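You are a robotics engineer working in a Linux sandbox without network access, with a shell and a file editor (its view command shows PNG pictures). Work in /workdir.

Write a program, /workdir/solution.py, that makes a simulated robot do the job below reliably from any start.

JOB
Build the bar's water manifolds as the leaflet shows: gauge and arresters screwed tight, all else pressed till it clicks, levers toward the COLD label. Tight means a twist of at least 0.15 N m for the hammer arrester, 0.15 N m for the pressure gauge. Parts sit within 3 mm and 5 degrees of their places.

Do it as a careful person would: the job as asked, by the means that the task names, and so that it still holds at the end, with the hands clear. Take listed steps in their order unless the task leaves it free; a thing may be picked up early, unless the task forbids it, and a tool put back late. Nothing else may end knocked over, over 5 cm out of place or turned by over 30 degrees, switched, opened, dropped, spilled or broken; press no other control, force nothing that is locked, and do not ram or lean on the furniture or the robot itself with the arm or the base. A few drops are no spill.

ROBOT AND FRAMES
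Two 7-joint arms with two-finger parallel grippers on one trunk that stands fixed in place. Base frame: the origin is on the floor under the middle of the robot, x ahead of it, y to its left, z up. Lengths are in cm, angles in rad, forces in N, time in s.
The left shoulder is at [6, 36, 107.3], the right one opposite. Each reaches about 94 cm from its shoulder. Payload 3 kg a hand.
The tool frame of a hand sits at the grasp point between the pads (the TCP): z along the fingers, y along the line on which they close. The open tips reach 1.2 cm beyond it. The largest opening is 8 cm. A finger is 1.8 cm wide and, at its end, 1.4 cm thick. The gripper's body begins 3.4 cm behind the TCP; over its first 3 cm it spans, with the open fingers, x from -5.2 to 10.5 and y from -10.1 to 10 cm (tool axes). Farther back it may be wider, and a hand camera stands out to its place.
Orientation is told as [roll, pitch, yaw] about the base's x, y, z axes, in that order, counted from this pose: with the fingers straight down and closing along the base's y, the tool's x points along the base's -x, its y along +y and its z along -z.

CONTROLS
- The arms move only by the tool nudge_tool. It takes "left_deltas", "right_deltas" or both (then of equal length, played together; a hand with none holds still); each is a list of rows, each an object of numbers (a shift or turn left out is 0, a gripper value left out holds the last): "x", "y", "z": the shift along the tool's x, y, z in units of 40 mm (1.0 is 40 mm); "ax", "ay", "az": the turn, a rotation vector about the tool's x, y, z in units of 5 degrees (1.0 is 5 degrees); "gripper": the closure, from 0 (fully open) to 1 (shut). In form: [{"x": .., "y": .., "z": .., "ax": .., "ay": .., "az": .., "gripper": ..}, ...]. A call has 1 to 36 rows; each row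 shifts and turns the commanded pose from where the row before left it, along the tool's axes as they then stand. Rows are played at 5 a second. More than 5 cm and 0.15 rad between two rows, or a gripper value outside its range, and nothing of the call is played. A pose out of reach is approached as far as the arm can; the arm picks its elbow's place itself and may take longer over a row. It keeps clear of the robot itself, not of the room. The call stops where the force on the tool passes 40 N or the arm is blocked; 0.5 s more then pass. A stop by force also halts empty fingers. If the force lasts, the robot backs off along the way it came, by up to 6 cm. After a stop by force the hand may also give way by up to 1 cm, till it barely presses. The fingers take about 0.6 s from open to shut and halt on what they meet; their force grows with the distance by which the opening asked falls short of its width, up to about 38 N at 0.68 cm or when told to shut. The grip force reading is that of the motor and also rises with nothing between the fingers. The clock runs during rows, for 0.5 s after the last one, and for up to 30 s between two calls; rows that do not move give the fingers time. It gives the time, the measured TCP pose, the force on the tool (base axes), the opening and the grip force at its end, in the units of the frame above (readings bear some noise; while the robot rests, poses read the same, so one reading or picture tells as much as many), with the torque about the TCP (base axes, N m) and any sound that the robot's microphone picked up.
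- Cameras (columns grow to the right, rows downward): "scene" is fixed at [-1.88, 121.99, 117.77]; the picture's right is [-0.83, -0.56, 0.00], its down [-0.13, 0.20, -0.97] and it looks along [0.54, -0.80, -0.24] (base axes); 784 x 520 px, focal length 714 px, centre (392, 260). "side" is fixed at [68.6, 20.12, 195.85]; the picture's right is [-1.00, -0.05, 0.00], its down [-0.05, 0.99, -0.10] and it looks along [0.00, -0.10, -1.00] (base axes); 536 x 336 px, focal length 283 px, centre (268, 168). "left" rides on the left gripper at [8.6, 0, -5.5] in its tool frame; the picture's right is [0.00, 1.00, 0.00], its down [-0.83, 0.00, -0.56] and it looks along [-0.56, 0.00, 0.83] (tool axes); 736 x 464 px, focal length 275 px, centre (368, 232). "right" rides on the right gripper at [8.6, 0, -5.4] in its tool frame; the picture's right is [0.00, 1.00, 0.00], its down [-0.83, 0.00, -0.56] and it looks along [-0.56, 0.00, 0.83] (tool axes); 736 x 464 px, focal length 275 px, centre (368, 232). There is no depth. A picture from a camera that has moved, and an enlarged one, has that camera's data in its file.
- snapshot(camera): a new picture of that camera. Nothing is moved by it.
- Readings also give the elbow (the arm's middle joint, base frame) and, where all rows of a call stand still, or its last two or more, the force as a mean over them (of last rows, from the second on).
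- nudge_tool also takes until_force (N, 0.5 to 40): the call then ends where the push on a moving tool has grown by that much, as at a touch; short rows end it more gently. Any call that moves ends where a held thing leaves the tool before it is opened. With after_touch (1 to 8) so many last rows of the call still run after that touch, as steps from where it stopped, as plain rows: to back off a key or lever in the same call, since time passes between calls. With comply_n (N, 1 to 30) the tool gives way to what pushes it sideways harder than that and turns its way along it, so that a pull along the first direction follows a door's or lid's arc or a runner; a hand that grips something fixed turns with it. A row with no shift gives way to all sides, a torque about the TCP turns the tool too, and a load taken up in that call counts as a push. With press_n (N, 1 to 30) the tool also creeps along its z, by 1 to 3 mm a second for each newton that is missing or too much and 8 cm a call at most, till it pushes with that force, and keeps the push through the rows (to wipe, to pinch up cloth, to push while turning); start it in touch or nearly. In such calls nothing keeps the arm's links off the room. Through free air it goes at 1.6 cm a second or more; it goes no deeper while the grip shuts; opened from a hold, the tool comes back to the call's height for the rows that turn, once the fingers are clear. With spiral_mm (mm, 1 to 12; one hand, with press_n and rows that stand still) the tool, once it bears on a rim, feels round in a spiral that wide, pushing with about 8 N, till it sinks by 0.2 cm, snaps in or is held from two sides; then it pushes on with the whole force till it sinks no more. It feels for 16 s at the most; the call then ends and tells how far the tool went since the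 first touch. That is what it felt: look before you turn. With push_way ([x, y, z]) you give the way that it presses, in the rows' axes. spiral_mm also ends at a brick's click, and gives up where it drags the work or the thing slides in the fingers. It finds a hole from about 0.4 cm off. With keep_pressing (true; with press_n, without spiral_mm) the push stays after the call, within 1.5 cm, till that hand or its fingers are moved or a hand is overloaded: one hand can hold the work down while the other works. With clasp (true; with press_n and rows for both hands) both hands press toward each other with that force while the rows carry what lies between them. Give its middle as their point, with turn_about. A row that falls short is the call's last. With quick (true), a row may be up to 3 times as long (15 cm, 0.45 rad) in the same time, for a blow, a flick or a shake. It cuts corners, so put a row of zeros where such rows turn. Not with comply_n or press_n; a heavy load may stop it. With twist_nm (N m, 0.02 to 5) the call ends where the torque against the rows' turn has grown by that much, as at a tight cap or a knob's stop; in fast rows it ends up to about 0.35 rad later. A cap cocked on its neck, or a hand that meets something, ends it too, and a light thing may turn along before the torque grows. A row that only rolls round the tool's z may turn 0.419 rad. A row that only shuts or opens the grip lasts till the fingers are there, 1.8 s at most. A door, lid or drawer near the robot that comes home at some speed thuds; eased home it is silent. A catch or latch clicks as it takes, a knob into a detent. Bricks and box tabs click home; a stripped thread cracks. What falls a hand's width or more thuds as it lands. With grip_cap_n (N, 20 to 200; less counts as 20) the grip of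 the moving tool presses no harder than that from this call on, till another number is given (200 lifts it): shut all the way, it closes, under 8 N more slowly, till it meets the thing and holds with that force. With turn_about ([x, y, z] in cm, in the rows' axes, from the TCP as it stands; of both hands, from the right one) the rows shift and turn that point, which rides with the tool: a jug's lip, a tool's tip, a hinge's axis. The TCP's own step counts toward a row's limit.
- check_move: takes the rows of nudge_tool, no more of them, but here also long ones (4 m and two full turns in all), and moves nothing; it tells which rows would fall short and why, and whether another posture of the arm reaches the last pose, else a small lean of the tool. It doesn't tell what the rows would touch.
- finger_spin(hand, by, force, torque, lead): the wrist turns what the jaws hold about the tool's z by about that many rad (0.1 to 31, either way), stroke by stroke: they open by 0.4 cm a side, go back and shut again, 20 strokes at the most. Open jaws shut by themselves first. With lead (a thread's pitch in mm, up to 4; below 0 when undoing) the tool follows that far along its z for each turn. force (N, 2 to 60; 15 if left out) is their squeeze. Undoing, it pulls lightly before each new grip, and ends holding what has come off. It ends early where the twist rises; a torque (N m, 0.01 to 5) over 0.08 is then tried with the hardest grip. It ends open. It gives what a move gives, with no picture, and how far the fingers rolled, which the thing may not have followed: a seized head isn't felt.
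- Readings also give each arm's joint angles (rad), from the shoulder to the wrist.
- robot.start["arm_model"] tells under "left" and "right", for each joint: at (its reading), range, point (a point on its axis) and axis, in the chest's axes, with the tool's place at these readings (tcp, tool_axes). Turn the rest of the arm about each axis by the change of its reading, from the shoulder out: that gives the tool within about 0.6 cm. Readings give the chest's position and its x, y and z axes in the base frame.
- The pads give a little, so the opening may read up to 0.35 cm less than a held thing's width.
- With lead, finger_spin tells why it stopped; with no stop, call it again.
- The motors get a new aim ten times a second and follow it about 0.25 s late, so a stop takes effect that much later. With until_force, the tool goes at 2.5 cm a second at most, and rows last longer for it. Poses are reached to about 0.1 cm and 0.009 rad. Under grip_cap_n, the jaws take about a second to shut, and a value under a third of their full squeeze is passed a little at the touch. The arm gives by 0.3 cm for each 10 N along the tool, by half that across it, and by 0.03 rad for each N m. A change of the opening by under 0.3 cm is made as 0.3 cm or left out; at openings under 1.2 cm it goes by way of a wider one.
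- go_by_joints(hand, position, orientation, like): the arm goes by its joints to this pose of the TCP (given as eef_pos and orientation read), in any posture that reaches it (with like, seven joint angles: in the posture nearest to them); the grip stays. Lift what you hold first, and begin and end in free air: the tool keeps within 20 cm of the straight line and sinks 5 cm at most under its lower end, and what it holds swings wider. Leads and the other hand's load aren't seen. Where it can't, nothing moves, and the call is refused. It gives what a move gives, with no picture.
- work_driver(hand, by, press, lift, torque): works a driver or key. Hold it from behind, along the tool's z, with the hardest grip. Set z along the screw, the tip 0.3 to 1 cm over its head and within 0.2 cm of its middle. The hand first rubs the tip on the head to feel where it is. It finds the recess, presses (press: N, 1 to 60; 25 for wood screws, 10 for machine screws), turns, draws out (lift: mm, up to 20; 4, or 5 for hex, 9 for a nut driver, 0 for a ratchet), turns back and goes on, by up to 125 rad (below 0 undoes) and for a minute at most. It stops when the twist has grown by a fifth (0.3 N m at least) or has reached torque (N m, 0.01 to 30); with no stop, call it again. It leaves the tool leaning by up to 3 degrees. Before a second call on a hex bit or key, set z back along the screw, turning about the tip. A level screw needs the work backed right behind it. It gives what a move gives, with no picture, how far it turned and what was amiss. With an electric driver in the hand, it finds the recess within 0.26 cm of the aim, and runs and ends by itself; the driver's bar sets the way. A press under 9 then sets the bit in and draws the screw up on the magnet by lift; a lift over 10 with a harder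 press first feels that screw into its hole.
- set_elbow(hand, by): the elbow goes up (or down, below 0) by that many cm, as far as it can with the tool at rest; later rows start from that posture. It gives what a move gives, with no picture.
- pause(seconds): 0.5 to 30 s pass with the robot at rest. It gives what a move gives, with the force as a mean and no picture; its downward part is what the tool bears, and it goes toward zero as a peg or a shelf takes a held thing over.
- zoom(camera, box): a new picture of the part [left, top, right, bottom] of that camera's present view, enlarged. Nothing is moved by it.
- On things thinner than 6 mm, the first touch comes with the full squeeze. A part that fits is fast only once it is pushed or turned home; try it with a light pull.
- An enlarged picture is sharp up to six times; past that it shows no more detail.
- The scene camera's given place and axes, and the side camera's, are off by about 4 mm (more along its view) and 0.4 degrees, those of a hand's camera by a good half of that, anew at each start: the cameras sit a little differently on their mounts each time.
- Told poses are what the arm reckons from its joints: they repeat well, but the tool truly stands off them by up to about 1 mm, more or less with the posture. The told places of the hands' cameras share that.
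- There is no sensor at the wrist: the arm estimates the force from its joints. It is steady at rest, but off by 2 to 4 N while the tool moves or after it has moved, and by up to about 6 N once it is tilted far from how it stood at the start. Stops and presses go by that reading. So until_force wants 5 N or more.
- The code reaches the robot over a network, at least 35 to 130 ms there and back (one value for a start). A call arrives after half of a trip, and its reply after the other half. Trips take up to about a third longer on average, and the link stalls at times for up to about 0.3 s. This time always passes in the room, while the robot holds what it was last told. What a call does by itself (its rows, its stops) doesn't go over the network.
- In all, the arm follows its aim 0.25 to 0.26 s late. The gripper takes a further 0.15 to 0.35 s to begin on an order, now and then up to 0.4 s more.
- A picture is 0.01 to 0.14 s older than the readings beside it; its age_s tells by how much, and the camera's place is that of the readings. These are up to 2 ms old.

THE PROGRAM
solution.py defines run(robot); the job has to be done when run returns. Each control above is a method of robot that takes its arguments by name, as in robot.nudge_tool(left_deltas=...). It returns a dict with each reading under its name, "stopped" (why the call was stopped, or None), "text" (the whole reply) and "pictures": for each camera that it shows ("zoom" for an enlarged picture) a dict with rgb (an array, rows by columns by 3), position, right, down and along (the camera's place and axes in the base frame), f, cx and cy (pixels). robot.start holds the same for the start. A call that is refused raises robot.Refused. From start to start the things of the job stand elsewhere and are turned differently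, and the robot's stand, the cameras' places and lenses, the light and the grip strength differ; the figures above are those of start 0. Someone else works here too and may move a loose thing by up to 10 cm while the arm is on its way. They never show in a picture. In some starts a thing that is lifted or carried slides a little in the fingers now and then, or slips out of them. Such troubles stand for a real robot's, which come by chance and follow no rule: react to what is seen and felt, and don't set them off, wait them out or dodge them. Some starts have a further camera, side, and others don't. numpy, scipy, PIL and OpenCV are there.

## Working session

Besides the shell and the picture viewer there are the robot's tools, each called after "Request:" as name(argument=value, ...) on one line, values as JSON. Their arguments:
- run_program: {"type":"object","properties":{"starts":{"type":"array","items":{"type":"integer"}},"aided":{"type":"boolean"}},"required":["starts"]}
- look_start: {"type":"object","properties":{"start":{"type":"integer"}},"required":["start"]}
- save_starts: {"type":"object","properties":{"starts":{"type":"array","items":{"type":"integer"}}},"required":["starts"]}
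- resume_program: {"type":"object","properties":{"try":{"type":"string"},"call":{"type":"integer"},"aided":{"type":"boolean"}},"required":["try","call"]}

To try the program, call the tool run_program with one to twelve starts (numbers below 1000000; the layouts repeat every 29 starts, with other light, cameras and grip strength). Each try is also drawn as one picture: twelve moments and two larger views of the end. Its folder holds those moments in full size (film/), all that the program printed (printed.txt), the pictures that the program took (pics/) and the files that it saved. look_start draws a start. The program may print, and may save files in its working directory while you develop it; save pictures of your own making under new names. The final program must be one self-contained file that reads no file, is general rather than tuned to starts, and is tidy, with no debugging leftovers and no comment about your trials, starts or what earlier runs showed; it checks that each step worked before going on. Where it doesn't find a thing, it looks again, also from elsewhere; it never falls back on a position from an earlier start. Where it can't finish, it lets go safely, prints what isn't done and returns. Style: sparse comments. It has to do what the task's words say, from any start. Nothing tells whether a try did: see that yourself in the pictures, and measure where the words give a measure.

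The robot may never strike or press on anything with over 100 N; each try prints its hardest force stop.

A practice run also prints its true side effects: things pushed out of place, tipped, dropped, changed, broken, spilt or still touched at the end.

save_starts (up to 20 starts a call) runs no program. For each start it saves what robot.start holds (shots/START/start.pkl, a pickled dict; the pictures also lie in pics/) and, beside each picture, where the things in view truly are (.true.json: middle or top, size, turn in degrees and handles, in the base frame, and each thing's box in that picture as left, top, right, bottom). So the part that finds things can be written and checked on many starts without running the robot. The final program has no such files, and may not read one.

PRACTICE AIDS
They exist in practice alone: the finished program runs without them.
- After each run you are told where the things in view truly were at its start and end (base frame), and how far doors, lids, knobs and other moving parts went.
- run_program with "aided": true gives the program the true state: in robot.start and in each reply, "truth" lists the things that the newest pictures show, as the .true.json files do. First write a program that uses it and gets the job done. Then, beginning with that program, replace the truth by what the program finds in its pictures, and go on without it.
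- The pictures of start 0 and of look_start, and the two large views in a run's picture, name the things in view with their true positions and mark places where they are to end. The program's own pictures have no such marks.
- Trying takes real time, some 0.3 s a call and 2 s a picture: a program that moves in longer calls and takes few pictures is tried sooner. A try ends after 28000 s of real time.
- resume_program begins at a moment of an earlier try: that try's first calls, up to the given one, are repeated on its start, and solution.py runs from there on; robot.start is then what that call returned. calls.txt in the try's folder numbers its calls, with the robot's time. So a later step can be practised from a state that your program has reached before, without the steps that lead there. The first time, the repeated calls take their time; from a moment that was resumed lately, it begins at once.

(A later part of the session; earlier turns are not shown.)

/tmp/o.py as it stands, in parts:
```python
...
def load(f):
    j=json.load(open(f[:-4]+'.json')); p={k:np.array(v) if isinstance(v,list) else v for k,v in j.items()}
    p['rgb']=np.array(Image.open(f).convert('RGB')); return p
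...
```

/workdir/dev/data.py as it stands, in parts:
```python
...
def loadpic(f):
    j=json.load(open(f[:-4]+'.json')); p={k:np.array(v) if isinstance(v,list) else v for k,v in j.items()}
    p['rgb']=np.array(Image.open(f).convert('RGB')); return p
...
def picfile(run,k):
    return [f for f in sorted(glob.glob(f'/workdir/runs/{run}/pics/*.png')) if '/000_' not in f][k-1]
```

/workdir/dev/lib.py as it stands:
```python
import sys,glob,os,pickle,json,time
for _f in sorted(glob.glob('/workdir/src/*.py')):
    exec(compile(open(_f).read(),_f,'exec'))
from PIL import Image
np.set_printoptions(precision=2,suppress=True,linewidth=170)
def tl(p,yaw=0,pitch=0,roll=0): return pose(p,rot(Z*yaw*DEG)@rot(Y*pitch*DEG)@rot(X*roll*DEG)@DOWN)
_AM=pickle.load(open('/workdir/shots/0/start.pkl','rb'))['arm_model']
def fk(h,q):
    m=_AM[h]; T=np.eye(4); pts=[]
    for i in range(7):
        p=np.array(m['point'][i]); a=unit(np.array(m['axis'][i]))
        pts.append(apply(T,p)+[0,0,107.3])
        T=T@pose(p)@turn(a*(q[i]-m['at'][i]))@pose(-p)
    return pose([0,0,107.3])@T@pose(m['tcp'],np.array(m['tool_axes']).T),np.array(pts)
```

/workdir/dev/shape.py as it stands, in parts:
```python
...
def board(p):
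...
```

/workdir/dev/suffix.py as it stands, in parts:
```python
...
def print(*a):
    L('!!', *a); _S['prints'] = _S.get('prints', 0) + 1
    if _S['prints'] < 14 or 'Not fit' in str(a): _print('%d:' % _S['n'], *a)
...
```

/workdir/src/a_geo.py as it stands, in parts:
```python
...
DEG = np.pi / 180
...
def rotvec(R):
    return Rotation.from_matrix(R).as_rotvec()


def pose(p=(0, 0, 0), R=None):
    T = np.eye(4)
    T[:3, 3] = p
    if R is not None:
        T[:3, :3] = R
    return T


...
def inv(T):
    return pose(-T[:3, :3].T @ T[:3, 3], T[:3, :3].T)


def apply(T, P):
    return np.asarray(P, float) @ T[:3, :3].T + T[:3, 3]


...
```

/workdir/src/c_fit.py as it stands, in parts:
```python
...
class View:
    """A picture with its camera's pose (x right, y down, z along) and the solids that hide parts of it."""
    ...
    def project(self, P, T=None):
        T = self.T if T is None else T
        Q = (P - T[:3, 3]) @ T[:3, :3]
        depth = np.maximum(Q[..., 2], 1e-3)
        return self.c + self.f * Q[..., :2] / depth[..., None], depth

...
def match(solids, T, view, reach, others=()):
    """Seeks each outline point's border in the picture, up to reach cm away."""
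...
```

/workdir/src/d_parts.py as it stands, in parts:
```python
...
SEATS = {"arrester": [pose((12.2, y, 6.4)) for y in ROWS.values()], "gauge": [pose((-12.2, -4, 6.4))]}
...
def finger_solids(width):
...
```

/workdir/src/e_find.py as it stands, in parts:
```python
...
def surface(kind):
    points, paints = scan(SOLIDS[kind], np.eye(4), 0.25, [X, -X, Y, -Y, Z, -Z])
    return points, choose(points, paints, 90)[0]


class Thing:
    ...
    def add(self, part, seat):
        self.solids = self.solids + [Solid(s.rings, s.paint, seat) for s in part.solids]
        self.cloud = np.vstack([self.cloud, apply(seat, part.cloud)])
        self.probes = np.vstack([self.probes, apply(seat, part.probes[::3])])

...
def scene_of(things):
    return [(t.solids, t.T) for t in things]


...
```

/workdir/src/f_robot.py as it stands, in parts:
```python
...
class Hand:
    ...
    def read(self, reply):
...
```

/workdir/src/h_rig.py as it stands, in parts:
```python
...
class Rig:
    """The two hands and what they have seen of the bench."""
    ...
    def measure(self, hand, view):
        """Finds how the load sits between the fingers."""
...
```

```bash
cd /workdir; cat > dev/lg.py <<'E'
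import sys,re
run=sys.argv[1]; a,b=(int(sys.argv[2]),int(sys.argv[3])) if len(sys.argv)>3 else (0,9999); mode=sys.argv[4] if len(sys.argv)>4 else 'all'
for l in open(f'/workdir/runs/{run}/log.txt'):
    try: n=int(l[:5])
    except ValueError: print(l.rstrip()); continue
    if not a<=n<=b or 'ADVANCE' in l: continue
    l=re.sub(r'\s+',' ',l[12:].strip()).replace('[ ','[').replace('nudge_ ','').replace("stopped in row","row").replace("the force on the tool changed by as much as was asked; the commanded pose now lies on the row'","touch").replace("'until_force'","uf")
    l=re.sub(r' q$','',l); l=re.sub(r"\((left|right) hand\)","",l)
    raw=bool(re.match(r'([lr] \d+|finger|go_by|pause|set_el)',l))
    if mode=='key' and (raw or l.startswith('pic')): continue
    if mode=='moves' and not re.match('MOVE|!!|DRAG|screwed|pressed False',l): continue
    print(n,l[:230])
E
python dev/lg.py 022_start1 330 460 all
```

```text
330 r 16 [56.68, 7.13, 95.72] F [1.6, 0.5, -1.0] w 1.81 q [1.53 0.77 -1.04 1.67 0.72 1.13 1.09]
331 pic 60 right
331 in hand [1.23] [-0.12 0.03 -0.02] [0.1 -1.17 -0.05] TRUE [-0.22 0.03 0.06] tilt 0/1
331 locate board [1.04] [52.44 11.86 78.13] moved [0.07 0.07 0. ] 0.0 TRUE [-0.03 -0.08 0.03] tilt 0/0
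332 r 3 [56.6, 7.18, 94.61] F [-0.2, -0.9, -0.1] w 1.81
333 r 18 {uf: 6} [56.62, 7.21, 93.98] F [0.0, -1.7, -0.5] w 1.81 q [1.51 0.78 -1. 1.68 0.74 1.11 1.07] STOP row 7 : touchs line, as far along as t
333 lower: height 1.96
334 r 3 {'press_n': 9, 'spiral_mm': 4, 'push_way': [-0.02, 0.0, 1.0]} [56.56, 7.2, 93.8] F [2.4, -0.5, 3.7] w 1.78 q {'the right tool went since the first touch': [-0.07, -0.01, -0.2]}
335 r 2 [56.4, 7.36, 95.88] F [-0.8, -0.5, -2.6] w 1.78
336 r 2 [56.62, 7.24, 95.57] F [-0.4, 0.3, -0.8] w 1.78
337 pic 61 right
337 in hand [1.25] [-0.02 0.02 -0.16] [-0.36 3.37 -0.05] TRUE [-0.19 0.12 0.05] tilt 5/3
337 locate board [1.02] [52.41 11.86 78.13] moved [-0.03 0. 0. ] 0.0 TRUE [0. -0.08 0.03] tilt 0/0
338 r 2 [56.58, 7.2, 95.5] F [-0.3, -0.7, -1.4] w 1.78
339 pic 62 right
339 in hand [1.28] [0.01 0. -0.01] [0.07 0.73 -0.02] TRUE [-0.25 0.12 0.02] tilt 2/1
339 locate board [1.04] [52.44 11.83 78.13] moved [0.02 -0.03 0. ] 0.0 TRUE [-0.02 -0.05 0.03] tilt 0/0
340 r 3 [56.57, 7.18, 94.47] F [0.2, -0.1, 0.1] w 1.78
341 r 18 {uf: 6} [56.57, 7.19, 93.82] F [-0.6, -1.3, 0.2] w 1.78 q [1.51 0.76 -0.98 1.69 0.65 1.07 1.13] STOP row 7 : touchs line, as far along as t
341 lower: height 1.96
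342 r 3 {'press_n': 9, 'spiral_mm': 4, 'push_way': [0.05, 0.01, 1.0]} [56.56, 7.19, 93.65] F [1.4, -3.0, 5.8] w 1.78 q {'the right tool went since the first touch': [-0.05, 0.01, -0.14]}
343 r 2 [56.37, 7.24, 95.77] F [0.5, -0.9, -1.8] w 1.78
344 r 2 [56.61, 7.24, 95.4] F [0.1, -1.3, -1.3] w 1.78
345 pic 63 right
345 in hand [1.24] [0.01 0.02 -0.15] [-0.23 0.54 -0.02] TRUE [-0.22 0.05 0.1 ] tilt 2/0
345 locate board [1.04] [52.45 11.84 78.13] moved [0.01 0. 0. ] 0.1 TRUE [-0.03 -0.06 0.03] tilt 0/0
346 r 3 [56.61, 7.27, 94.35] F [-0.6, -0.4, -1.6] w 1.78
347 r 18 {uf: 6} [56.62, 7.24, 93.67] F [-0.2, -0.8, 0.0] w 1.78 q [1.49 0.74 -0.94 1.69 0.61 1.04 1.16] STOP row 7 : touchs line, as far along as t
347 lower: height 1.96
348 r 3 {'press_n': 9, 'spiral_mm': 4, 'push_way': [0.06, 0.01, 1.0]} [56.52, 7.25, 93.5] F [2.3, -0.8, 7.3] w 1.78 q {'the right tool went since the first touch': [-0.1, 0.0, -0.16]}
349 r 2 [56.42, 7.23, 95.52] F [-1.0, 0.1, -2.3] w 1.78
349 !! the hot stub does not enter its seat
350 r 14 [67.85, -5.96, 84.26] F [0.3, -0.5, -0.7] w 1.78 q [1.12 0.93 -0.81 1.59 0.71 0.95 1.13]
351 pic 64 right
351 in hand [1.26] [0.06 -0.01 -0.19] [-0.53 1.35 0.13] TRUE [-0.1 -0.01 0.01] tilt 2/1
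352 r 5 [67.92, -6.06, 81.68] F [0.8, -0.6, -1.4] w 1.78
353 r 7 {uf: 5} [67.98, -6.01, 81.05] F [0.5, -0.1, -0.8] w 1.78 q STOP row 7 : touchs line, as far along as t
353 lower: height -0.04
354 r 1 [67.97, -6.0, 81.05] F [0.4, -0.2, -0.7] w 3.29
355 r 3 [67.91, -5.99, 85.04] F [1.8, -0.4, -1.2] w 3.29
355 MOVE left hot stub [68.01 -5.97 78.4 ] -> [56.72 7.17 84.44] lean 0>0 skew 0 cost 0.0
356 r 19 [35.67, -65.85, 108.22] F [-0.3, -1.1, -2.0] w 7.99 q [1.63 0.51 -2.49 2.44 0.33 1.13 -1.06]
357 l 27 [67.91, -6.01, 86.5] F [-1.3, -0.5, -0.6] w 7.99 q [0.77 0.89 -0.24 1.28 0.22 1.01 -2.65]
358 pic 65 left
358 locate hot stub [1.09] [67.8 -5.84 78.4 ] moved [-0.21 0.13 0. ] 8.5 TRUE [-0. -0.06 -0. ] tilt 0/0
359 l 5 [67.89, -5.95, 85.72] F [-0.7, -0.5, -0.5] w 3.37
360 l 9 {uf: 9} [67.83, -5.83, 81.7] F [1.4, 0.7, 0.1] w 3.37 q [0.78 0.96 -0.26 1.28 0.27 0.93 -2.53]
361 l 1 [67.85, -5.8, 81.74] F [1.3, 0.0, -0.8] w 1.81
362 l 4 [67.83, -5.84, 85.15] F [0.8, 0.1, -0.5] w 1.81
363 l 13 [56.74, 7.19, 95.56] F [0.5, -0.1, -0.7] w 1.81 q [0.85 0.26 -0.35 2.07 0.12 0.84 -2.71]
364 pic 66 left
364 in hand [1.21] [-0.04 0.02 0.14] [-0.33 -1.42 0.01] TRUE [0.13 -0.03 -0.02] tilt 0/1
364 locate board [0.96] [52.37 11.83 78.13] moved [-0.08 -0.01 0. ] 0.1 TRUE [0.04 -0.05 0.03] tilt 0/0
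365 l 3 [56.68, 7.08, 94.83] F [1.9, -0.3, -0.8] w 1.81
366 l 18 {uf: 6} [56.75, 7.08, 94.18] F [0.0, 0.2, 1.0] w 1.81 q [0.85 0.27 -0.34 2.09 0.12 0.78 -2.71] STOP row 6 : touchs line, as far along as th
366 lower: height 2.01
367 l 3 {'press_n': 9, 'spiral_mm': 4, 'push_way': [-0.02, -0.0, 1.0]} [56.36, 7.4, 92.11] F [1.4, -1.3, 0.4] w 1.78 q {'the left tool went since the first touch': [-0.38, 0.34, -2.05]} STOP row 3 : it sank and bears again, or is held
367 entered: height -0.06 off [-0.3 0.05]
368 l 4 {'press_n': 28, 'push_way': [-0.03, -0.02, 1.0]} [56.61, 7.15, 91.95] F [-0.7, -0.4, 26.3] w 1.78 q HEARD snap
368 pressed True height -0.22
369 l 1 [56.68, 7.18, 91.93] F [0.5, -0.2, 0.1] w 3.29
370 l 3 [56.44, 7.38, 94.54] F [0.9, 0.6, -0.3] w 3.29
370 MOVE right cold stub [77.19 -24.78 79.2 ] -> [48.65 7.2 84.45] lean 0>0 skew 0 cost 0.0
371 l 29 [35.8, 65.95, 107.84] F [0.0, 0.1, -0.6] w 7.99 q [-0.17 -0.46 -0.57 2.44 -0.26 1.1 -0.57]
372 r 17 [77.29, -24.73, 87.32] F [0.9, 0.4, -1.8] w 7.99 q [2.67 -1.01 -2.24 1.41 -0.82 1.12 -0.1 ]
373 pic 67 right
373 locate cold stub [1.05] [77.1 -24.82 79.2 ] moved [-0.09 -0.04 0. ] 5.8 TRUE [-0. -0.08 -0. ] tilt 0/0
374 r 4 [77.05, -24.88, 86.43] F [1.0, -1.1, -0.4] w 3.26
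375 r 9 {uf: 9} [77.12, -24.85, 82.39] F [-0.5, -1.2, -1.0] w 3.26 q [2.66 -1.1 -2.25 1.41 -0.92 1.07 0.04]
376 r 1 [77.12, -24.86, 82.38] F [-0.3, -1.0, -0.8] w 1.81
377 r 4 [77.13, -24.82, 85.89] F [0.7, -0.4, -2.7] w 1.81
378 r 18 [48.8, 7.4, 95.47] F [0.4, -1.2, -0.6] w 1.81 q [2.85 -0.79 -1.87 1.9 -0.85 1.13 0.54]
379 pic 68 right
379 in hand [1.29] [-0.05 0.03 0.07] [-0.06 -0.4 0. ] TRUE [-0.13 -0.1 0.1 ] tilt 0/0
379 locate board [0.96] [52.46 11.75 78.35] moved [0. 0.02 0. ] 0.2 TRUE [0.04 -0.07 0.03] tilt 0/0
380 r 3 [48.58, 7.23, 94.74] F [1.1, -1.4, -0.2] w 1.81
381 r 18 {uf: 6} [48.61, 7.26, 92.27] F [0.9, -1.1, -0.7] w 1.81 q [2.86 -0.87 -1.89 1.91 -0.94 1.13 0.59] STOP row 18 : touchs line, as far along as
381 lower: height 0.15
381 entered: height 0.15 off [-0.03 0.04]
382 r 4 {'press_n': 28, 'push_way': [-0.01, 0.0, 1.0]} [48.68, 7.28, 92.03] F [-1.4, -3.4, 25.6] w 1.81 q HEARD snap
382 pressed True height -0.09
383 r 1 [48.67, 7.28, 92.03] F [-0.7, -0.3, -1.1] w 3.29
384 r 3 [48.65, 7.14, 94.77] F [1.0, -0.1, -1.4] w 3.29
384 MOVE right cold stub [78.77 -12.89 79.2 ] -> [48.68 12.74 84.43] lean 0>0 skew 0 cost 0.0
385 r 16 [78.74, -12.85, 87.32] F [1.0, -0.8, -1.5] w 7.99 q [2.85 -1.31 -1.95 1.1 -1.15 1.37 1.1 ]
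386 pic 69 right
386 locate cold stub [1.19] [78.67 -12.89 79.2 ] moved [-0.1 -0. 0. ] 1.2 TRUE [0.03 -0.11 -0. ] tilt 0/0
387 r 4 [78.67, -12.9, 86.45] F [1.5, -0.1, -1.5] w 3.29
388 r 9 {uf: 9} [78.64, -12.92, 82.4] F [1.2, 0.1, -1.0] w 3.29 q [2.85 -1.37 -1.99 1.11 -1.19 1.3 1.09]
389 r 1 [78.67, -12.95, 82.37] F [0.7, -0.2, 0.4] w 1.78
390 r 4 [78.66, -13.0, 85.85] F [-0.6, -0.4, -2.1] w 1.78
391 r 20 [78.55, -12.96, 101.79] F [0.7, 0.1, -2.4] w 1.78 q [2.86 -1.3 -1.59 0.96 -1.33 1.7 1.07]
392 r 16 [54.12, 8.06, 102.3] F [0.7, -1.6, -1.5] w 1.78 q [2.86 -1.09 -1.61 1.63 -1.1 1.51 1.61]
393 r 7 [54.05, 8.03, 102.31] F [0.4, -1.5, -1.0] w 1.78
393 !! the right hand did not get there
394 r 13 [67.9, -3.97, 84.54] F [0.1, -1.0, -1.4] w 1.78 q [2.75 -1.37 -1.81 1.5 -1.35 1.35 1.06]
395 pic 70 right
395 in hand [1.31] [-0.1 0.03 0.02] [-0.15 -0.61 0.51] TRUE [-0.03 -0.08 0.07] tilt 0/1
396 r 4 [67.88, -4.14, 82.24] F [1.3, -0.1, -0.8] w 1.78
397 r 7 {uf: 5} [67.92, -4.01, 81.57] F [1.0, 0.0, -1.2] w 1.78 q STOP row 7 : touchs line, as far along as t
397 lower: height -0.05
398 r 1 [67.92, -4.01, 81.56] F [0.9, 0.0, -1.1] w 3.29
399 r 3 [67.86, -4.02, 85.52] F [0.9, -0.2, -2.7] w 3.29
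399 MOVE left cold stub [67.99 -3.97 78.4 ] -> [48.73 18.24 84.41] lean 0>0 skew 0 cost 0.0
400 r 20 [35.96, -66.01, 107.95] F [0.6, -0.1, -1.9] w 7.99 q [0.83 -1.45 -1.07 2.33 -1.12 1.84 0.11]
401 l 26 [67.94, -4.02, 86.71] F [0.3, -0.8, -1.9] w 7.99 q [0.56 0.82 0.01 1.37 -0.01 0.95 -2.04]
402 pic 71 left
402 locate cold stub [1.21] [67.85 -4.01 78.4 ] moved [-0.15 -0.04 0. ] 30.2 TRUE [0.05 0.01 -0. ] tilt 0/0
402 !! the cold stub has been moved
402 MOVE left cold stub [67.85 -4.01 78.4 ] -> [48.68 12.74 84.43] lean 0>0 skew 0 cost 0.0
403 l 10 [67.93, -4.1, 86.63] F [-0.2, 0.1, 0.5] w 7.99 q [0.43 0.84 0.2 1.35 -0.17 0.97 -3.01]
404 pic 72 left
404 locate cold stub [1.07] [67.82 -4. 78.4 ] moved [-0.02 0.02 0. ] 7.3 TRUE [0.08 -0. -0. ] tilt 0/0
405 l 4 [67.85, -4.05, 85.59] F [0.0, -0.4, 0.3] w 3.33
406 l 9 {uf: 9} [67.87, -4.08, 81.64] F [-0.1, -0.4, -0.4] w 3.33 q [0.47 0.91 0.14 1.35 -0.15 0.89 -2.89]
407 l 1 [67.87, -4.08, 81.65] F [0.0, -0.3, 0.0] w 1.81
408 l 4 [67.82, -4.09, 85.1] F [0.8, -0.4, -1.9] w 1.81
409 l 16 [48.75, 12.75, 95.7] F [1.7, 0.2, 0.9] w 1.81 q [0.31 -0.01 0.18 2.41 0.02 0.75 -3.19]
410 pic 73 left
410 in hand [1.39] [-0.01 0.03 0.07] [-0.3 -1.07 0.03] TRUE [0.08 -0.05 0.08] tilt 1/1
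410 locate board [1.01] [52.38 11.64 78.57] moved [-0.01 -0.01 0. ] 0.1 TRUE [0.05 -0.05 0.03] tilt 0/0
411 l 3 [48.75, 12.68, 94.73] F [-0.6, 0.8, 1.1] w 1.81
412 l 18 {uf: 6} [48.77, 12.71, 94.09] F [-0.1, 0.0, -0.7] w 1.81 q [0.31 0.01 0.19 2.44 -0.01 0.68 -3.17] STOP row 8 : touchs line, as far along as th
412 lower: height 1.99
413 l 3 {'press_n': 9, 'spiral_mm': 4, 'push_way': [-0.02, 0.0, 1.0]} [48.68, 12.55, 92.18] F [-0.8, 0.4, 0.9] w 1.81 q {'the left tool went since the first touch': [-0.1, -0.14, -1.89]} STOP row 3 : it sank and bears again, or is hel
413 entered: height 0.08 off [-0.11 -0.14]
414 l 4 {'press_n': 28, 'push_way': [-0.0, 0.0, 1.0]} [48.88, 12.45, 92.04] F [-3.5, 2.4, 25.2] w 1.81 q HEARD snap
414 pressed True height -0.06
415 l 1 [48.87, 12.46, 92.05] F [-0.6, 0.5, -0.6] w 3.29
416 l 3 [48.67, 12.54, 94.79] F [0.5, 0.1, -0.4] w 3.29
416 MOVE right hot stub [83.14 -25.57 79.2 ] -> [56.67 12.66 84.41] lean 12>12 skew 0 cost 0.1
417 l 33 [36.08, 65.99, 108.02] F [1.1, -1.4, -0.7] w 7.96 q [-0.76 -0.38 -0.02 2.44 -0.01 1.08 -0.77]
418 r 18 [83.06, -25.5, 87.33] F [-0.2, -0.3, -1.7] w 7.99 q [2.52 -1.47 -1.72 1.27 -1.53 1.27 0.53]
419 pic 74 right
419 locate hot stub [0.99] [83.07 -25.57 79.2 ] moved [-0.07 -0. 0. ] 8.2 TRUE [-0.07 -0.13 -0. ] tilt 0/0
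420 r 5 [83.07, -25.71, 86.42] F [-0.3, -0.1, -1.9] w 3.37
421 r 9 {uf: 9} [83.03, -25.66, 82.4] F [0.7, -1.1, 0.1] w 3.37 q [2.53 -1.5 -1.8 1.25 -1.51 1.18 0.38]
422 r 1 [83.03, -25.66, 82.41] F [0.9, -1.2, 0.3] w 1.81
423 r 4 [83.01, -25.6, 85.87] F [0.5, -0.2, -1.8] w 1.81
424 r 21 [59.44, 8.57, 102.52] F [1.2, -0.3, -1.5] w 1.81 q [2.85 -1.17 -1.58 1.61 -1.35 1.45 1.07]
425 r 7 [59.33, 8.7, 102.51] F [1.4, -0.2, -1.1] w 1.81
426 r 7 [59.29, 8.72, 102.51] F [2.0, -0.4, -1.2] w 1.81
426 !! the right hand did not get there
427 r 12 [67.78, -3.91, 84.4] F [0.9, 0.2, -0.8] w 1.81 q [2.64 -1.39 -1.79 1.68 -1.58 1.2 0.93]
428 pic 75 right
428 in hand [1.09] [-0.02 0.03 0.08] [-0.14 -1.12 0.07] TRUE [-0.19 -0.08 0.07] tilt 0/1
429 r 4 [67.97, -4.12, 82.35] F [0.5, 0.8, -0.8] w 1.81
430 r 7 {uf: 5} [67.96, -4.02, 81.63] F [1.2, 0.8, -0.7] w 1.81 q STOP row 7 : touchs line, as far along as t
430 lower: height -0.04
431 r 1 [67.96, -4.02, 81.63] F [1.1, 0.7, -0.7] w 3.33
432 r 3 [67.97, -4.04, 85.62] F [0.6, -0.4, -2.0] w 3.33
432 MOVE right hot stub [67.97 -3.97 78.4 ] -> [56.71 18.16 84.39] lean 0>0 skew 0 cost 0.0
433 r 4 [68.03, -3.99, 86.61] F [1.3, 0.8, -0.8] w 7.96
434 pic 76 right
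434 locate hot stub [0.89] [67.82 -3.99 78.4 ] moved [-0.15 -0.02 0. ] 37.0 TRUE [-0.02 -0.11 -0. ] tilt 0/0
434 !! the hot stub has been moved
434 MOVE right hot stub [67.82 -3.99 78.4 ] -> [56.67 12.66 84.41] lean 0>0 skew 0 cost 0.0
435 r 30 [67.74, -4.05, 86.55] F [1.1, -1.8, 0.8] w 7.96 q [2.72 -1.46 -1.67 1.51 -1.45 1.47 -2.45]
436 pic 77 right
436 locate hot stub [0.97] [67.81 -4. 78.4 ] moved [-0.01 -0.01 0. ] 9.8 TRUE [-0.01 -0.1 -0. ] tilt 0/0
437 r 5 [67.79, -4.13, 85.6] F [1.8, 0.4, 0.1] w 3.37
438 r 9 {uf: 9} [67.76, -4.0, 81.57] F [1.3, 0.4, 0.0] w 3.37 q [2.73 -1.48 -1.77 1.5 -1.46 1.38 -2.63]
439 r 1 [67.76, -4.01, 81.58] F [1.3, 0.4, 0.0] w 1.81
440 r 4 [67.84, -4.08, 85.03] F [0.1, -0.8, -2.7] w 1.81
441 r 15 [62.99, 3.25, 102.45] F [0.1, -1.9, -1.9] w 1.81 q [2.86 -1.23 -1.55 1.42 -1.24 1.65 -2.53]
442 r 8 [62.95, 3.26, 102.48] F [0.8, -2.8, -1.2] w 1.81
443 r 8 [62.91, 3.41, 102.47] F [1.3, -2.6, -1.4] w 1.81
443 !! the right hand did not get there
444 r 10 [67.9, -3.94, 84.65] F [0.8, -1.2, -0.7] w 1.81 q [2.73 -1.41 -1.76 1.5 -1.39 1.39 -2.6 ]
445 pic 78 right
445 in hand [1.22] [-0.1 0.05 0.06] [-0.7 -0.46 -0.16] TRUE [0.02 -0.02 0.11] tilt 1/1
446 r 4 [68.02, -3.97, 82.2] F [1.0, 0.4, -0.1] w 1.81
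447 r 6 {uf: 5} [68.01, -4.05, 81.6] F [1.1, -0.3, 0.2] w 1.81 q STOP row 6 : touchs line, as far along as t
447 lower: height -0.06
448 r 1 [67.96, -3.96, 81.58] F [1.0, -0.5, 0.0] w 3.29
449 r 3 [67.99, -4.03, 85.59] F [1.3, 0.3, -1.7] w 3.29
449 MOVE left hot stub [67.91 -4.05 78.4 ] -> [56.71 18.16 84.39] lean 0>0 skew 0 cost 0.0
450 r 31 [35.75, -65.77, 108.13] F [0.7, -1.3, -1.5] w 7.99 q [0.65 -1.14 -1.08 2.37 -0.94 1.57 -0.01]
451 l 24 [67.81, -4.14, 86.69] F [-0.3, -0.7, -0.2] w 7.96 q [0.22 0.89 0.5 1.35 -0.45 1.01 1.32]
452 pic 79 left
452 locate hot stub [1.02] [68. -3.85 78.4 ] moved [0.09 0.2 0. ] 14.0 TRUE [0. -0.05 -0. ] tilt 0/0
452 !! the hot stub has been moved
452 MOVE left hot stub [68. -3.85 78.4 ] -> [56.71 18.16 84.39] lean 0>0 skew 0 cost 0.0
453 l 12 [67.99, -3.9, 86.52] F [0.7, -1.6, 0.6] w 7.96 q [0.1 0.97 0.69 1.33 -0.64 1.07 0.11]
454 pic 80 left
454 locate hot stub [1.06] [68.03 -3.92 78.4 ] moved [0.04 -0.07 0. ] 29.2 TRUE [-0.03 0.02 -0. ] tilt 0/0
454 !! the hot stub has been moved
454 MOVE left hot stub [68.03 -3.92 78.4 ] -> [56.67 12.66 84.41] lean 0>0 skew 0 cost 0.0
455 l 26 [67.99, -3.88, 86.7] F [0.2, 0.5, -0.4] w 7.96 q [-0.08 1.14 1.02 1.31 -0.97 1.2 -2.37]
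456 pic 81 left
456 locate hot stub [1.11] [67.93 -3.92 78.4 ] moved [-0.1 -0. 0. ] 2.8 TRUE [0.07 0.02 -0. ] tilt 0/0
457 l 4 [67.96, -4.03, 85.55] F [0.1, -0.9, 0.0] w 3.37
458 l 9 {uf: 9} [67.95, -3.94, 81.55] F [0.0, 0.2, -1.3] w 3.37 q [-0.04 1.2 0.96 1.29 -0.99 1.14 -2.33]
459 l 1 [67.94, -3.93, 81.64] F [-0.2, -0.4, -0.7] w 1.85
460 l 4 [67.96, -3.95, 85.11] F [-0.5, -0.7, -0.2] w 1.85
```

```bash
cd /workdir; grep -h "force on the tool passed\|40 N\|STOP" runs/022_start1/log.txt | grep -v "as much as was\|sank\|twist" | cut -c1-260 | head; python dev/lg.py 022_start1 465 526 key | cut -c1-150 | grep -v "locate board"; cat > /tmp/t2.py <<'E'
exec(open('/workdir/dev/data.py').read())
class H: pass
r=Rig.__new__(Rig)
def centre(k): P=surface(k)[0]; return (P.min(0)+P.max(0))/2
for run in sys.argv[2:]:
  last=-9
  for m in pickle.load(open(f'/workdir/runs/{run}/meas.pkl','rb')):
    first=m['n']-last>6; last=m['n']
    if sys.argv[1] not in m['kind'] or not first: continue
    T=m['pose']@m['held']
    if m['pose'][2,2]>-.97: continue
    tr=m['truth']; tr=tr['things'] if isinstance(tr,dict) else tr
    c=apply(T,centre(m['kind'])); o=[x for x in tr if m['kind'].split()[-1] in x['name'].split()[-1]]
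    if not o: continue
    x=min(o,key=lambda x:np.linalg.norm(c-x['centre']))
    f=picfile(run,m['pic']); v=View(loadpic(f),m['mount']); v.hiders=[(finger_solids(m['width']),m['pose'])]
    r.things=[Thing(k,T) for k,T in m['things']]
    h=H(); h.load=Thing(m['kind']); h.pose=m['pose']; h.held=m['held']; r.measure(h,v); D=h.held@inv(m['held'])
    R=m['pose'][:3,:3]
    print(run[4:],m['n'],f[-9:-4],m['kind'],'true-nom',(x['centre']-c)@R,'tilt',x['tilt'],'meas-nom',(apply(m['pose']@h.held,centre(m['kind']))-c)@R,rotvec(D[:3,:3])/DEG,'mount',m['mount'][:3,3])
E
python /tmp/t2.py stub 022_start1 022_start2 022_start10 022_start15
```

```text
 472 1353.7       nudge_ l 1  [57.04, 12.55, 93.7] F [-0.4, -0.6, -0.6] w 1.85 q    STOP stopped in row 1 (left hand): the force on the tool passed its limit at 40 N (the readings are from after the stop); the commanded pose is now the mea
466 lower: height 1.95
467 entered: height 1.73 off [0.12 -0.1 ]
476 pressed False height 1.30
477 !! the hot stub did not click
479 in hand [1.06] [0.06 -0.01 0.07] [0.47 -2.25 0.05] TRUE [0.29 -0.12 0.78] tilt 1/2
481 lower: height -0.46
483 MOVE left hot stub [74.05 27.98 78.4 ] -> [56.66 12.66 84.41] lean 0>0 skew 0 cost 0.0
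485 locate hot stub [1.0] [74.55 27.99 78.4 ] moved [0.5 0.01 0. ] 35.9 TRUE [-0.05 -0.09 -0. ] tilt 0/0
485 !! the hot stub has been moved
485 MOVE left hot stub [74.55 27.99 78.4 ] -> [56.66 12.66 84.41] lean 0>0 skew 0 cost 0.0
487 locate hot stub [1.14] [74.51 27.92 78.4 ] moved [-0.04 -0.07 0. ] 35.6 TRUE [-0.01 -0.02 -0. ] tilt 0/0
487 !! the hot stub has been moved
487 MOVE left hot stub [74.51 27.92 78.4 ] -> [56.66 12.66 84.41] lean 0>0 skew 0 cost 0.0
489 locate hot stub [1.1] [74.58 27.97 78.4 ] moved [0.07 0.05 0. ] 1.6 TRUE [-0.08 -0.07 -0. ] tilt 0/0
495 in hand [1.26] [-0.05 0.04 0.05] [-0.25 -1.34 0.02] TRUE [-0.25 -0.07 0.13] tilt 0/1
497 lower: height 1.96
501 in hand [1.32] [0.01 0.01 -0.14] [-0.47 1.8 -0.07] TRUE [-0.24 -0.02 0.07] tilt 4/2
503 lower: height 1.94
504 entered: height 1.74 off [0.1 -0.08]
513 pressed False height -1.26
514 !! the hot stub did not click
516 in hand [0.87, 0.86, 1.16] [0.09 -0.01 -1.41] [0.58 -2.21 0.23] TRUE [-0.06 -0.04 0.08] tilt 2/2
518 in hand [1.24] [0.06 0.01 -0.04] [0.3 0.01 0.08] TRUE [-0.06 -0.01 0.04] tilt 1/0
520 lower: height 0.00
522 MOVE left hot stub [68.04 34. 78.4 ] -> [56.71 18.12 84.39] lean 0>0 skew 0 cost 0.0
524 locate hot stub [1.05] [67.94 33.97 78.4 ] moved [-0.1 -0.03 0. ] 15.6 TRUE [-0.04 0.03 -0. ] tilt 0/0
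524 !! the hot stub has been moved
526 !! Not fitted: 1 x cold stub, 2 x hot stub
start1 331 right hot stub true-nom [-0.01 -0.12 -0.08] tilt 0 meas-nom [-0.1   0.01 -0.02] [ 0.09  0.05 -0.11] mount [ 0.06 -0.1  -0.1 ]
start1 364 _left hot stub true-nom [0.   0.07 0.15] tilt 0 meas-nom [-0.    0.04  0.11] [-0.22 -0.28 -0.02] mount [0.05 0.   0.16]
start1 379 right cold stub true-nom [ 0.09  0.06 -0.03] tilt 0 meas-nom [-0.07  0.04  0.08] [-0.07 -0.14 -0.02] mount [ 0.06 -0.1  -0.1 ]
start1 395 right cold stub true-nom [-0.1  -0.04 -0.06] tilt 0 meas-nom [-0.14  0.04  0.02] [-0.15 -0.61  0.51] mount [ 0.06 -0.1  -0.1 ]
start1 410 _left cold stub true-nom [ 0.02  0.05 -0.01] tilt 1 meas-nom [-0.01  0.05  0.07] [-0.43 -0.28 -0.03] mount [0.05 0.   0.16]
start1 428 right hot stub true-nom [ 0.1   0.01 -0.02] tilt 0 meas-nom [-0.09  0.04  0.09] [-0.14 -1.12  0.07] mount [ 0.06 -0.1  -0.1 ]
start1 445 right hot stub true-nom [-0.11  0.12 -0.05] tilt 1 meas-nom [-0.12  0.09  0.06] [-0.7  -0.46 -0.16] mount [ 0.06 -0.1  -0.1 ]
start1 462 _left hot stub true-nom [ 0.1   0.1  -0.03] tilt 1 meas-nom [-0.03  0.07  0.05] [-0.75 -0.13 -0.03] mount [0.05 0.   0.16]
start1 479 _left hot stub true-nom [ 0.3 -0.  -0.7] tilt 1 meas-nom [-0.08 -0.04  0.05] [ 0.47 -2.25  0.05] mount [0.05 0.   0.16]
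start1 495 _left hot stub true-nom [ 0.12 -0.02 -0.08] tilt 0 meas-nom [0.01 0.04 0.01] [-0.12 -0.09 -0.09] mount [0.05 0.   0.16]
start1 516 _left hot stub true-nom [ 0.02 -0.08 -1.5 ] tilt 2 meas-nom [-0.04 -0.05 -1.42] [ 0.58 -2.21  0.23] mount [0.05 0.   0.16]
start2 166 right hot stub true-nom [-0.16 -0.01 -0.03] tilt 1 meas-nom [-0.15  0.05  0.02] [-0.25 -1.04  0.1 ] mount [0.19 0.16 0.23]
start2 184 right cold stub true-nom [-0.05 -0.15 -0.  ] tilt 1 meas-nom [ 0.   -0.    0.02] [ 0.54 -0.89  0.19] mount [0.19 0.16 0.23]
start2 403 right cold stub true-nom [ 0.11 -0.06  0.03] tilt 0 meas-nom [-0.    0.03  0.09] [-0.13 -0.59  0.09] mount [0.19 0.16 0.23]
start2 416 right cold stub true-nom [-0.05 -0.04 -0.07] tilt 0 meas-nom [ 0.    0.05 -0.  ] [-0.15 -0.14  0.18] mount [0.19 0.16 0.23]
start2 429 right hot stub true-nom [ 0.15 -0.03  0.  ] tilt 1 meas-nom [0.07 0.02 0.07] [0.33 0.48 0.08] mount [0.19 0.16 0.23]
start2 442 right hot stub true-nom [ 0.1  -0.08  0.01] tilt 1 meas-nom [0.07 0.   0.09] [0.26 0.19 0.43] mount [0.19 0.16 0.23]
start2 457 right hot stub true-nom [-0.03 -0.09 -0.03] tilt 1 meas-nom [ 0.01 -0.02  0.05] [ 0.64 -0.25  0.14] mount [0.19 0.16 0.23]
start2 470 right cold stub true-nom [-0.01 -0.09  0.04] tilt 1 meas-nom [-0.02  0.02  0.04] [ 0.35 -0.53 -0.16] mount [0.19 0.16 0.23]
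start10 465 right hot stub true-nom [-0.06  0.   -0.02] tilt 0 meas-nom [-0.04  0.02 -0.05] [ 0.1  -0.85 -0.  ] mount [ 0.25  0.13 -0.54]
start10 480 right hot stub true-nom [ 0.02 -0.    0.06] tilt 1 meas-nom [-0.01 -0.04  0.04] [ 0.71 -0.53  0.19] mount [ 0.25  0.13 -0.54]
start10 496 right hot stub true-nom [0.1  0.07 0.04] tilt 1 meas-nom [ 0.1   0.04 -0.01] [-0.43 -0.36 -0.13] mount [ 0.25  0.13 -0.54]
start10 509 right cold stub true-nom [ 0.16 -0.13  0.03] tilt 1 meas-nom [-0.   -0.06 -0.  ] [ 0.82 -0.68 -0.02] mount [ 0.25  0.13 -0.54]
start10 524 right cold stub true-nom [-0.08  0.02  0.06] tilt 0 meas-nom [-0.06 -0.01 -0.  ] [ 0.08 -0.33  0.22] mount [ 0.25  0.13 -0.54]
start10 537 right cold stub true-nom [ 0.06 -0.17 -0.02] tilt 1 meas-nom [ 0.01 -0.06 -0.02] [ 0.94 -0.45  0.1 ] mount [ 0.25  0.13 -0.54]
start15 368 right cold stub true-nom [0.13 0.12 0.03] tilt 1 meas-nom [ 0.07  0.   -0.03] [ 0.4  -0.43  0.03] mount [-0.    0.07  0.18]
start15 381 right hot stub true-nom [-0.05  0.08  0.07] tilt 0 meas-nom [-0.02  0.05  0.03] [-0.05 -0.32 -0.24] mount [-0.    0.07  0.18]
start15 394 right cold stub true-nom [ 0.09  0.13 -0.01] tilt 0 meas-nom [ 0.06  0.08 -0.06] [-0.38 -0.3  -0.19] mount [-0.    0.07  0.18]
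start15 407 right hot stub true-nom [0.08 0.09 0.03] tilt 1 meas-nom [0.01 0.07 0.02] [ 0.12 -0.39 -0.57] mount [-0.    0.07  0.18]
start15 421 right cold stub true-nom [-0.03  0.08 -0.02] tilt 0 meas-nom [ 0.02  0.08 -0.07] [ 0.02 -0.96 -0.11] mount [-0.    0.07  0.18]
start15 435 right hot stub true-nom [0.2  0.06 0.  ] tilt 1 meas-nom [ 0.07 -0.    0.01] [ 0.5 -0.6 -0.6] mount [-0.    0.07  0.18]
```

```bash
cd /workdir; cat > dev/ov.py <<'E'
exec(open('/workdir/dev/data.py').read())
class H: pass
def jobat(run,n):
    f=max((f for f in glob.glob(f'/workdir/runs/{run}/state_*.pkl') if int(f.split('_')[-1][:-4])<=n),key=lambda f:int(f.split('_')[-1][:-4]))
    return pickle.load(open(f,'rb'))
def record(run,n):
    m=[m for m in pickle.load(open(f'/workdir/runs/{run}/meas.pkl','rb')) if m['n']==n][0]
    st=jobat(run,n); r=Rig.__new__(Rig); r.lost=set()
    r.things=[Thing(k,T) for k,T in m['things']]; r.board=[t for t in r.things if t.kind=='board'][0]
    for k,idx in st['done'].items():
        for i in idx: r.board.add(Thing(k),SEATS[k][i])
    p=loadpic(picfile(run,m['pic'])); v=View(p,m['mount']); v.hiders=[(finger_solids(m['width']),m['pose'])]
    h=H(); h.load=Thing(m['kind']); h.pose=m['pose']; h.held=m['held']
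    return r,h,v,p,m
if __name__=='__main__':
    ims=[]
    for a in sys.argv[1:]:
        run,n=a.split(':'); r,h,v,p,m=record(run,int(n)); r.measure(h,v); D=h.held@inv(m['held']); print(a,D[:3,3],rotvec(D[:3,:3])/DEG)
        sc=4; im=cv2.resize(p['rgb'],None,fx=sc,fy=sc,interpolation=cv2.INTER_CUBIC)
        v.hiders=v.hiders[:1]
        P,nm,tg,sg,_=match(h.load.solids,h.pose@h.held,v,0.15,scene_of(r.things))
        for u,s in zip(tg,sg): cv2.circle(im,tuple(((u+.5)*sc).astype(int).tolist()),2,(0,255,0) if s>.5 else (255,0,255),-1)
        for u in v.project(apply(h.pose@h.held,P))[0]: cv2.circle(im,tuple(((u+.5)*sc).astype(int).tolist()),1,(255,255,255),-1)
        ims.append(im[sc*120:sc*370,sc*310:sc*425])
    Image.fromarray(np.hstack(ims)).save('/tmp/a.png')
E
python dev/ov.py 022_start1:331 022_start1:495 022_start1:379
```

```text
022_start1:331 [-0.12  0.03 -0.02] [ 0.1  -1.17 -0.05]
022_start1:495 [-0.05  0.04  0.05] [-0.25 -1.34  0.02]
022_start1:379 [-0.05  0.03  0.07] [-0.06 -0.4   0.  ]
```

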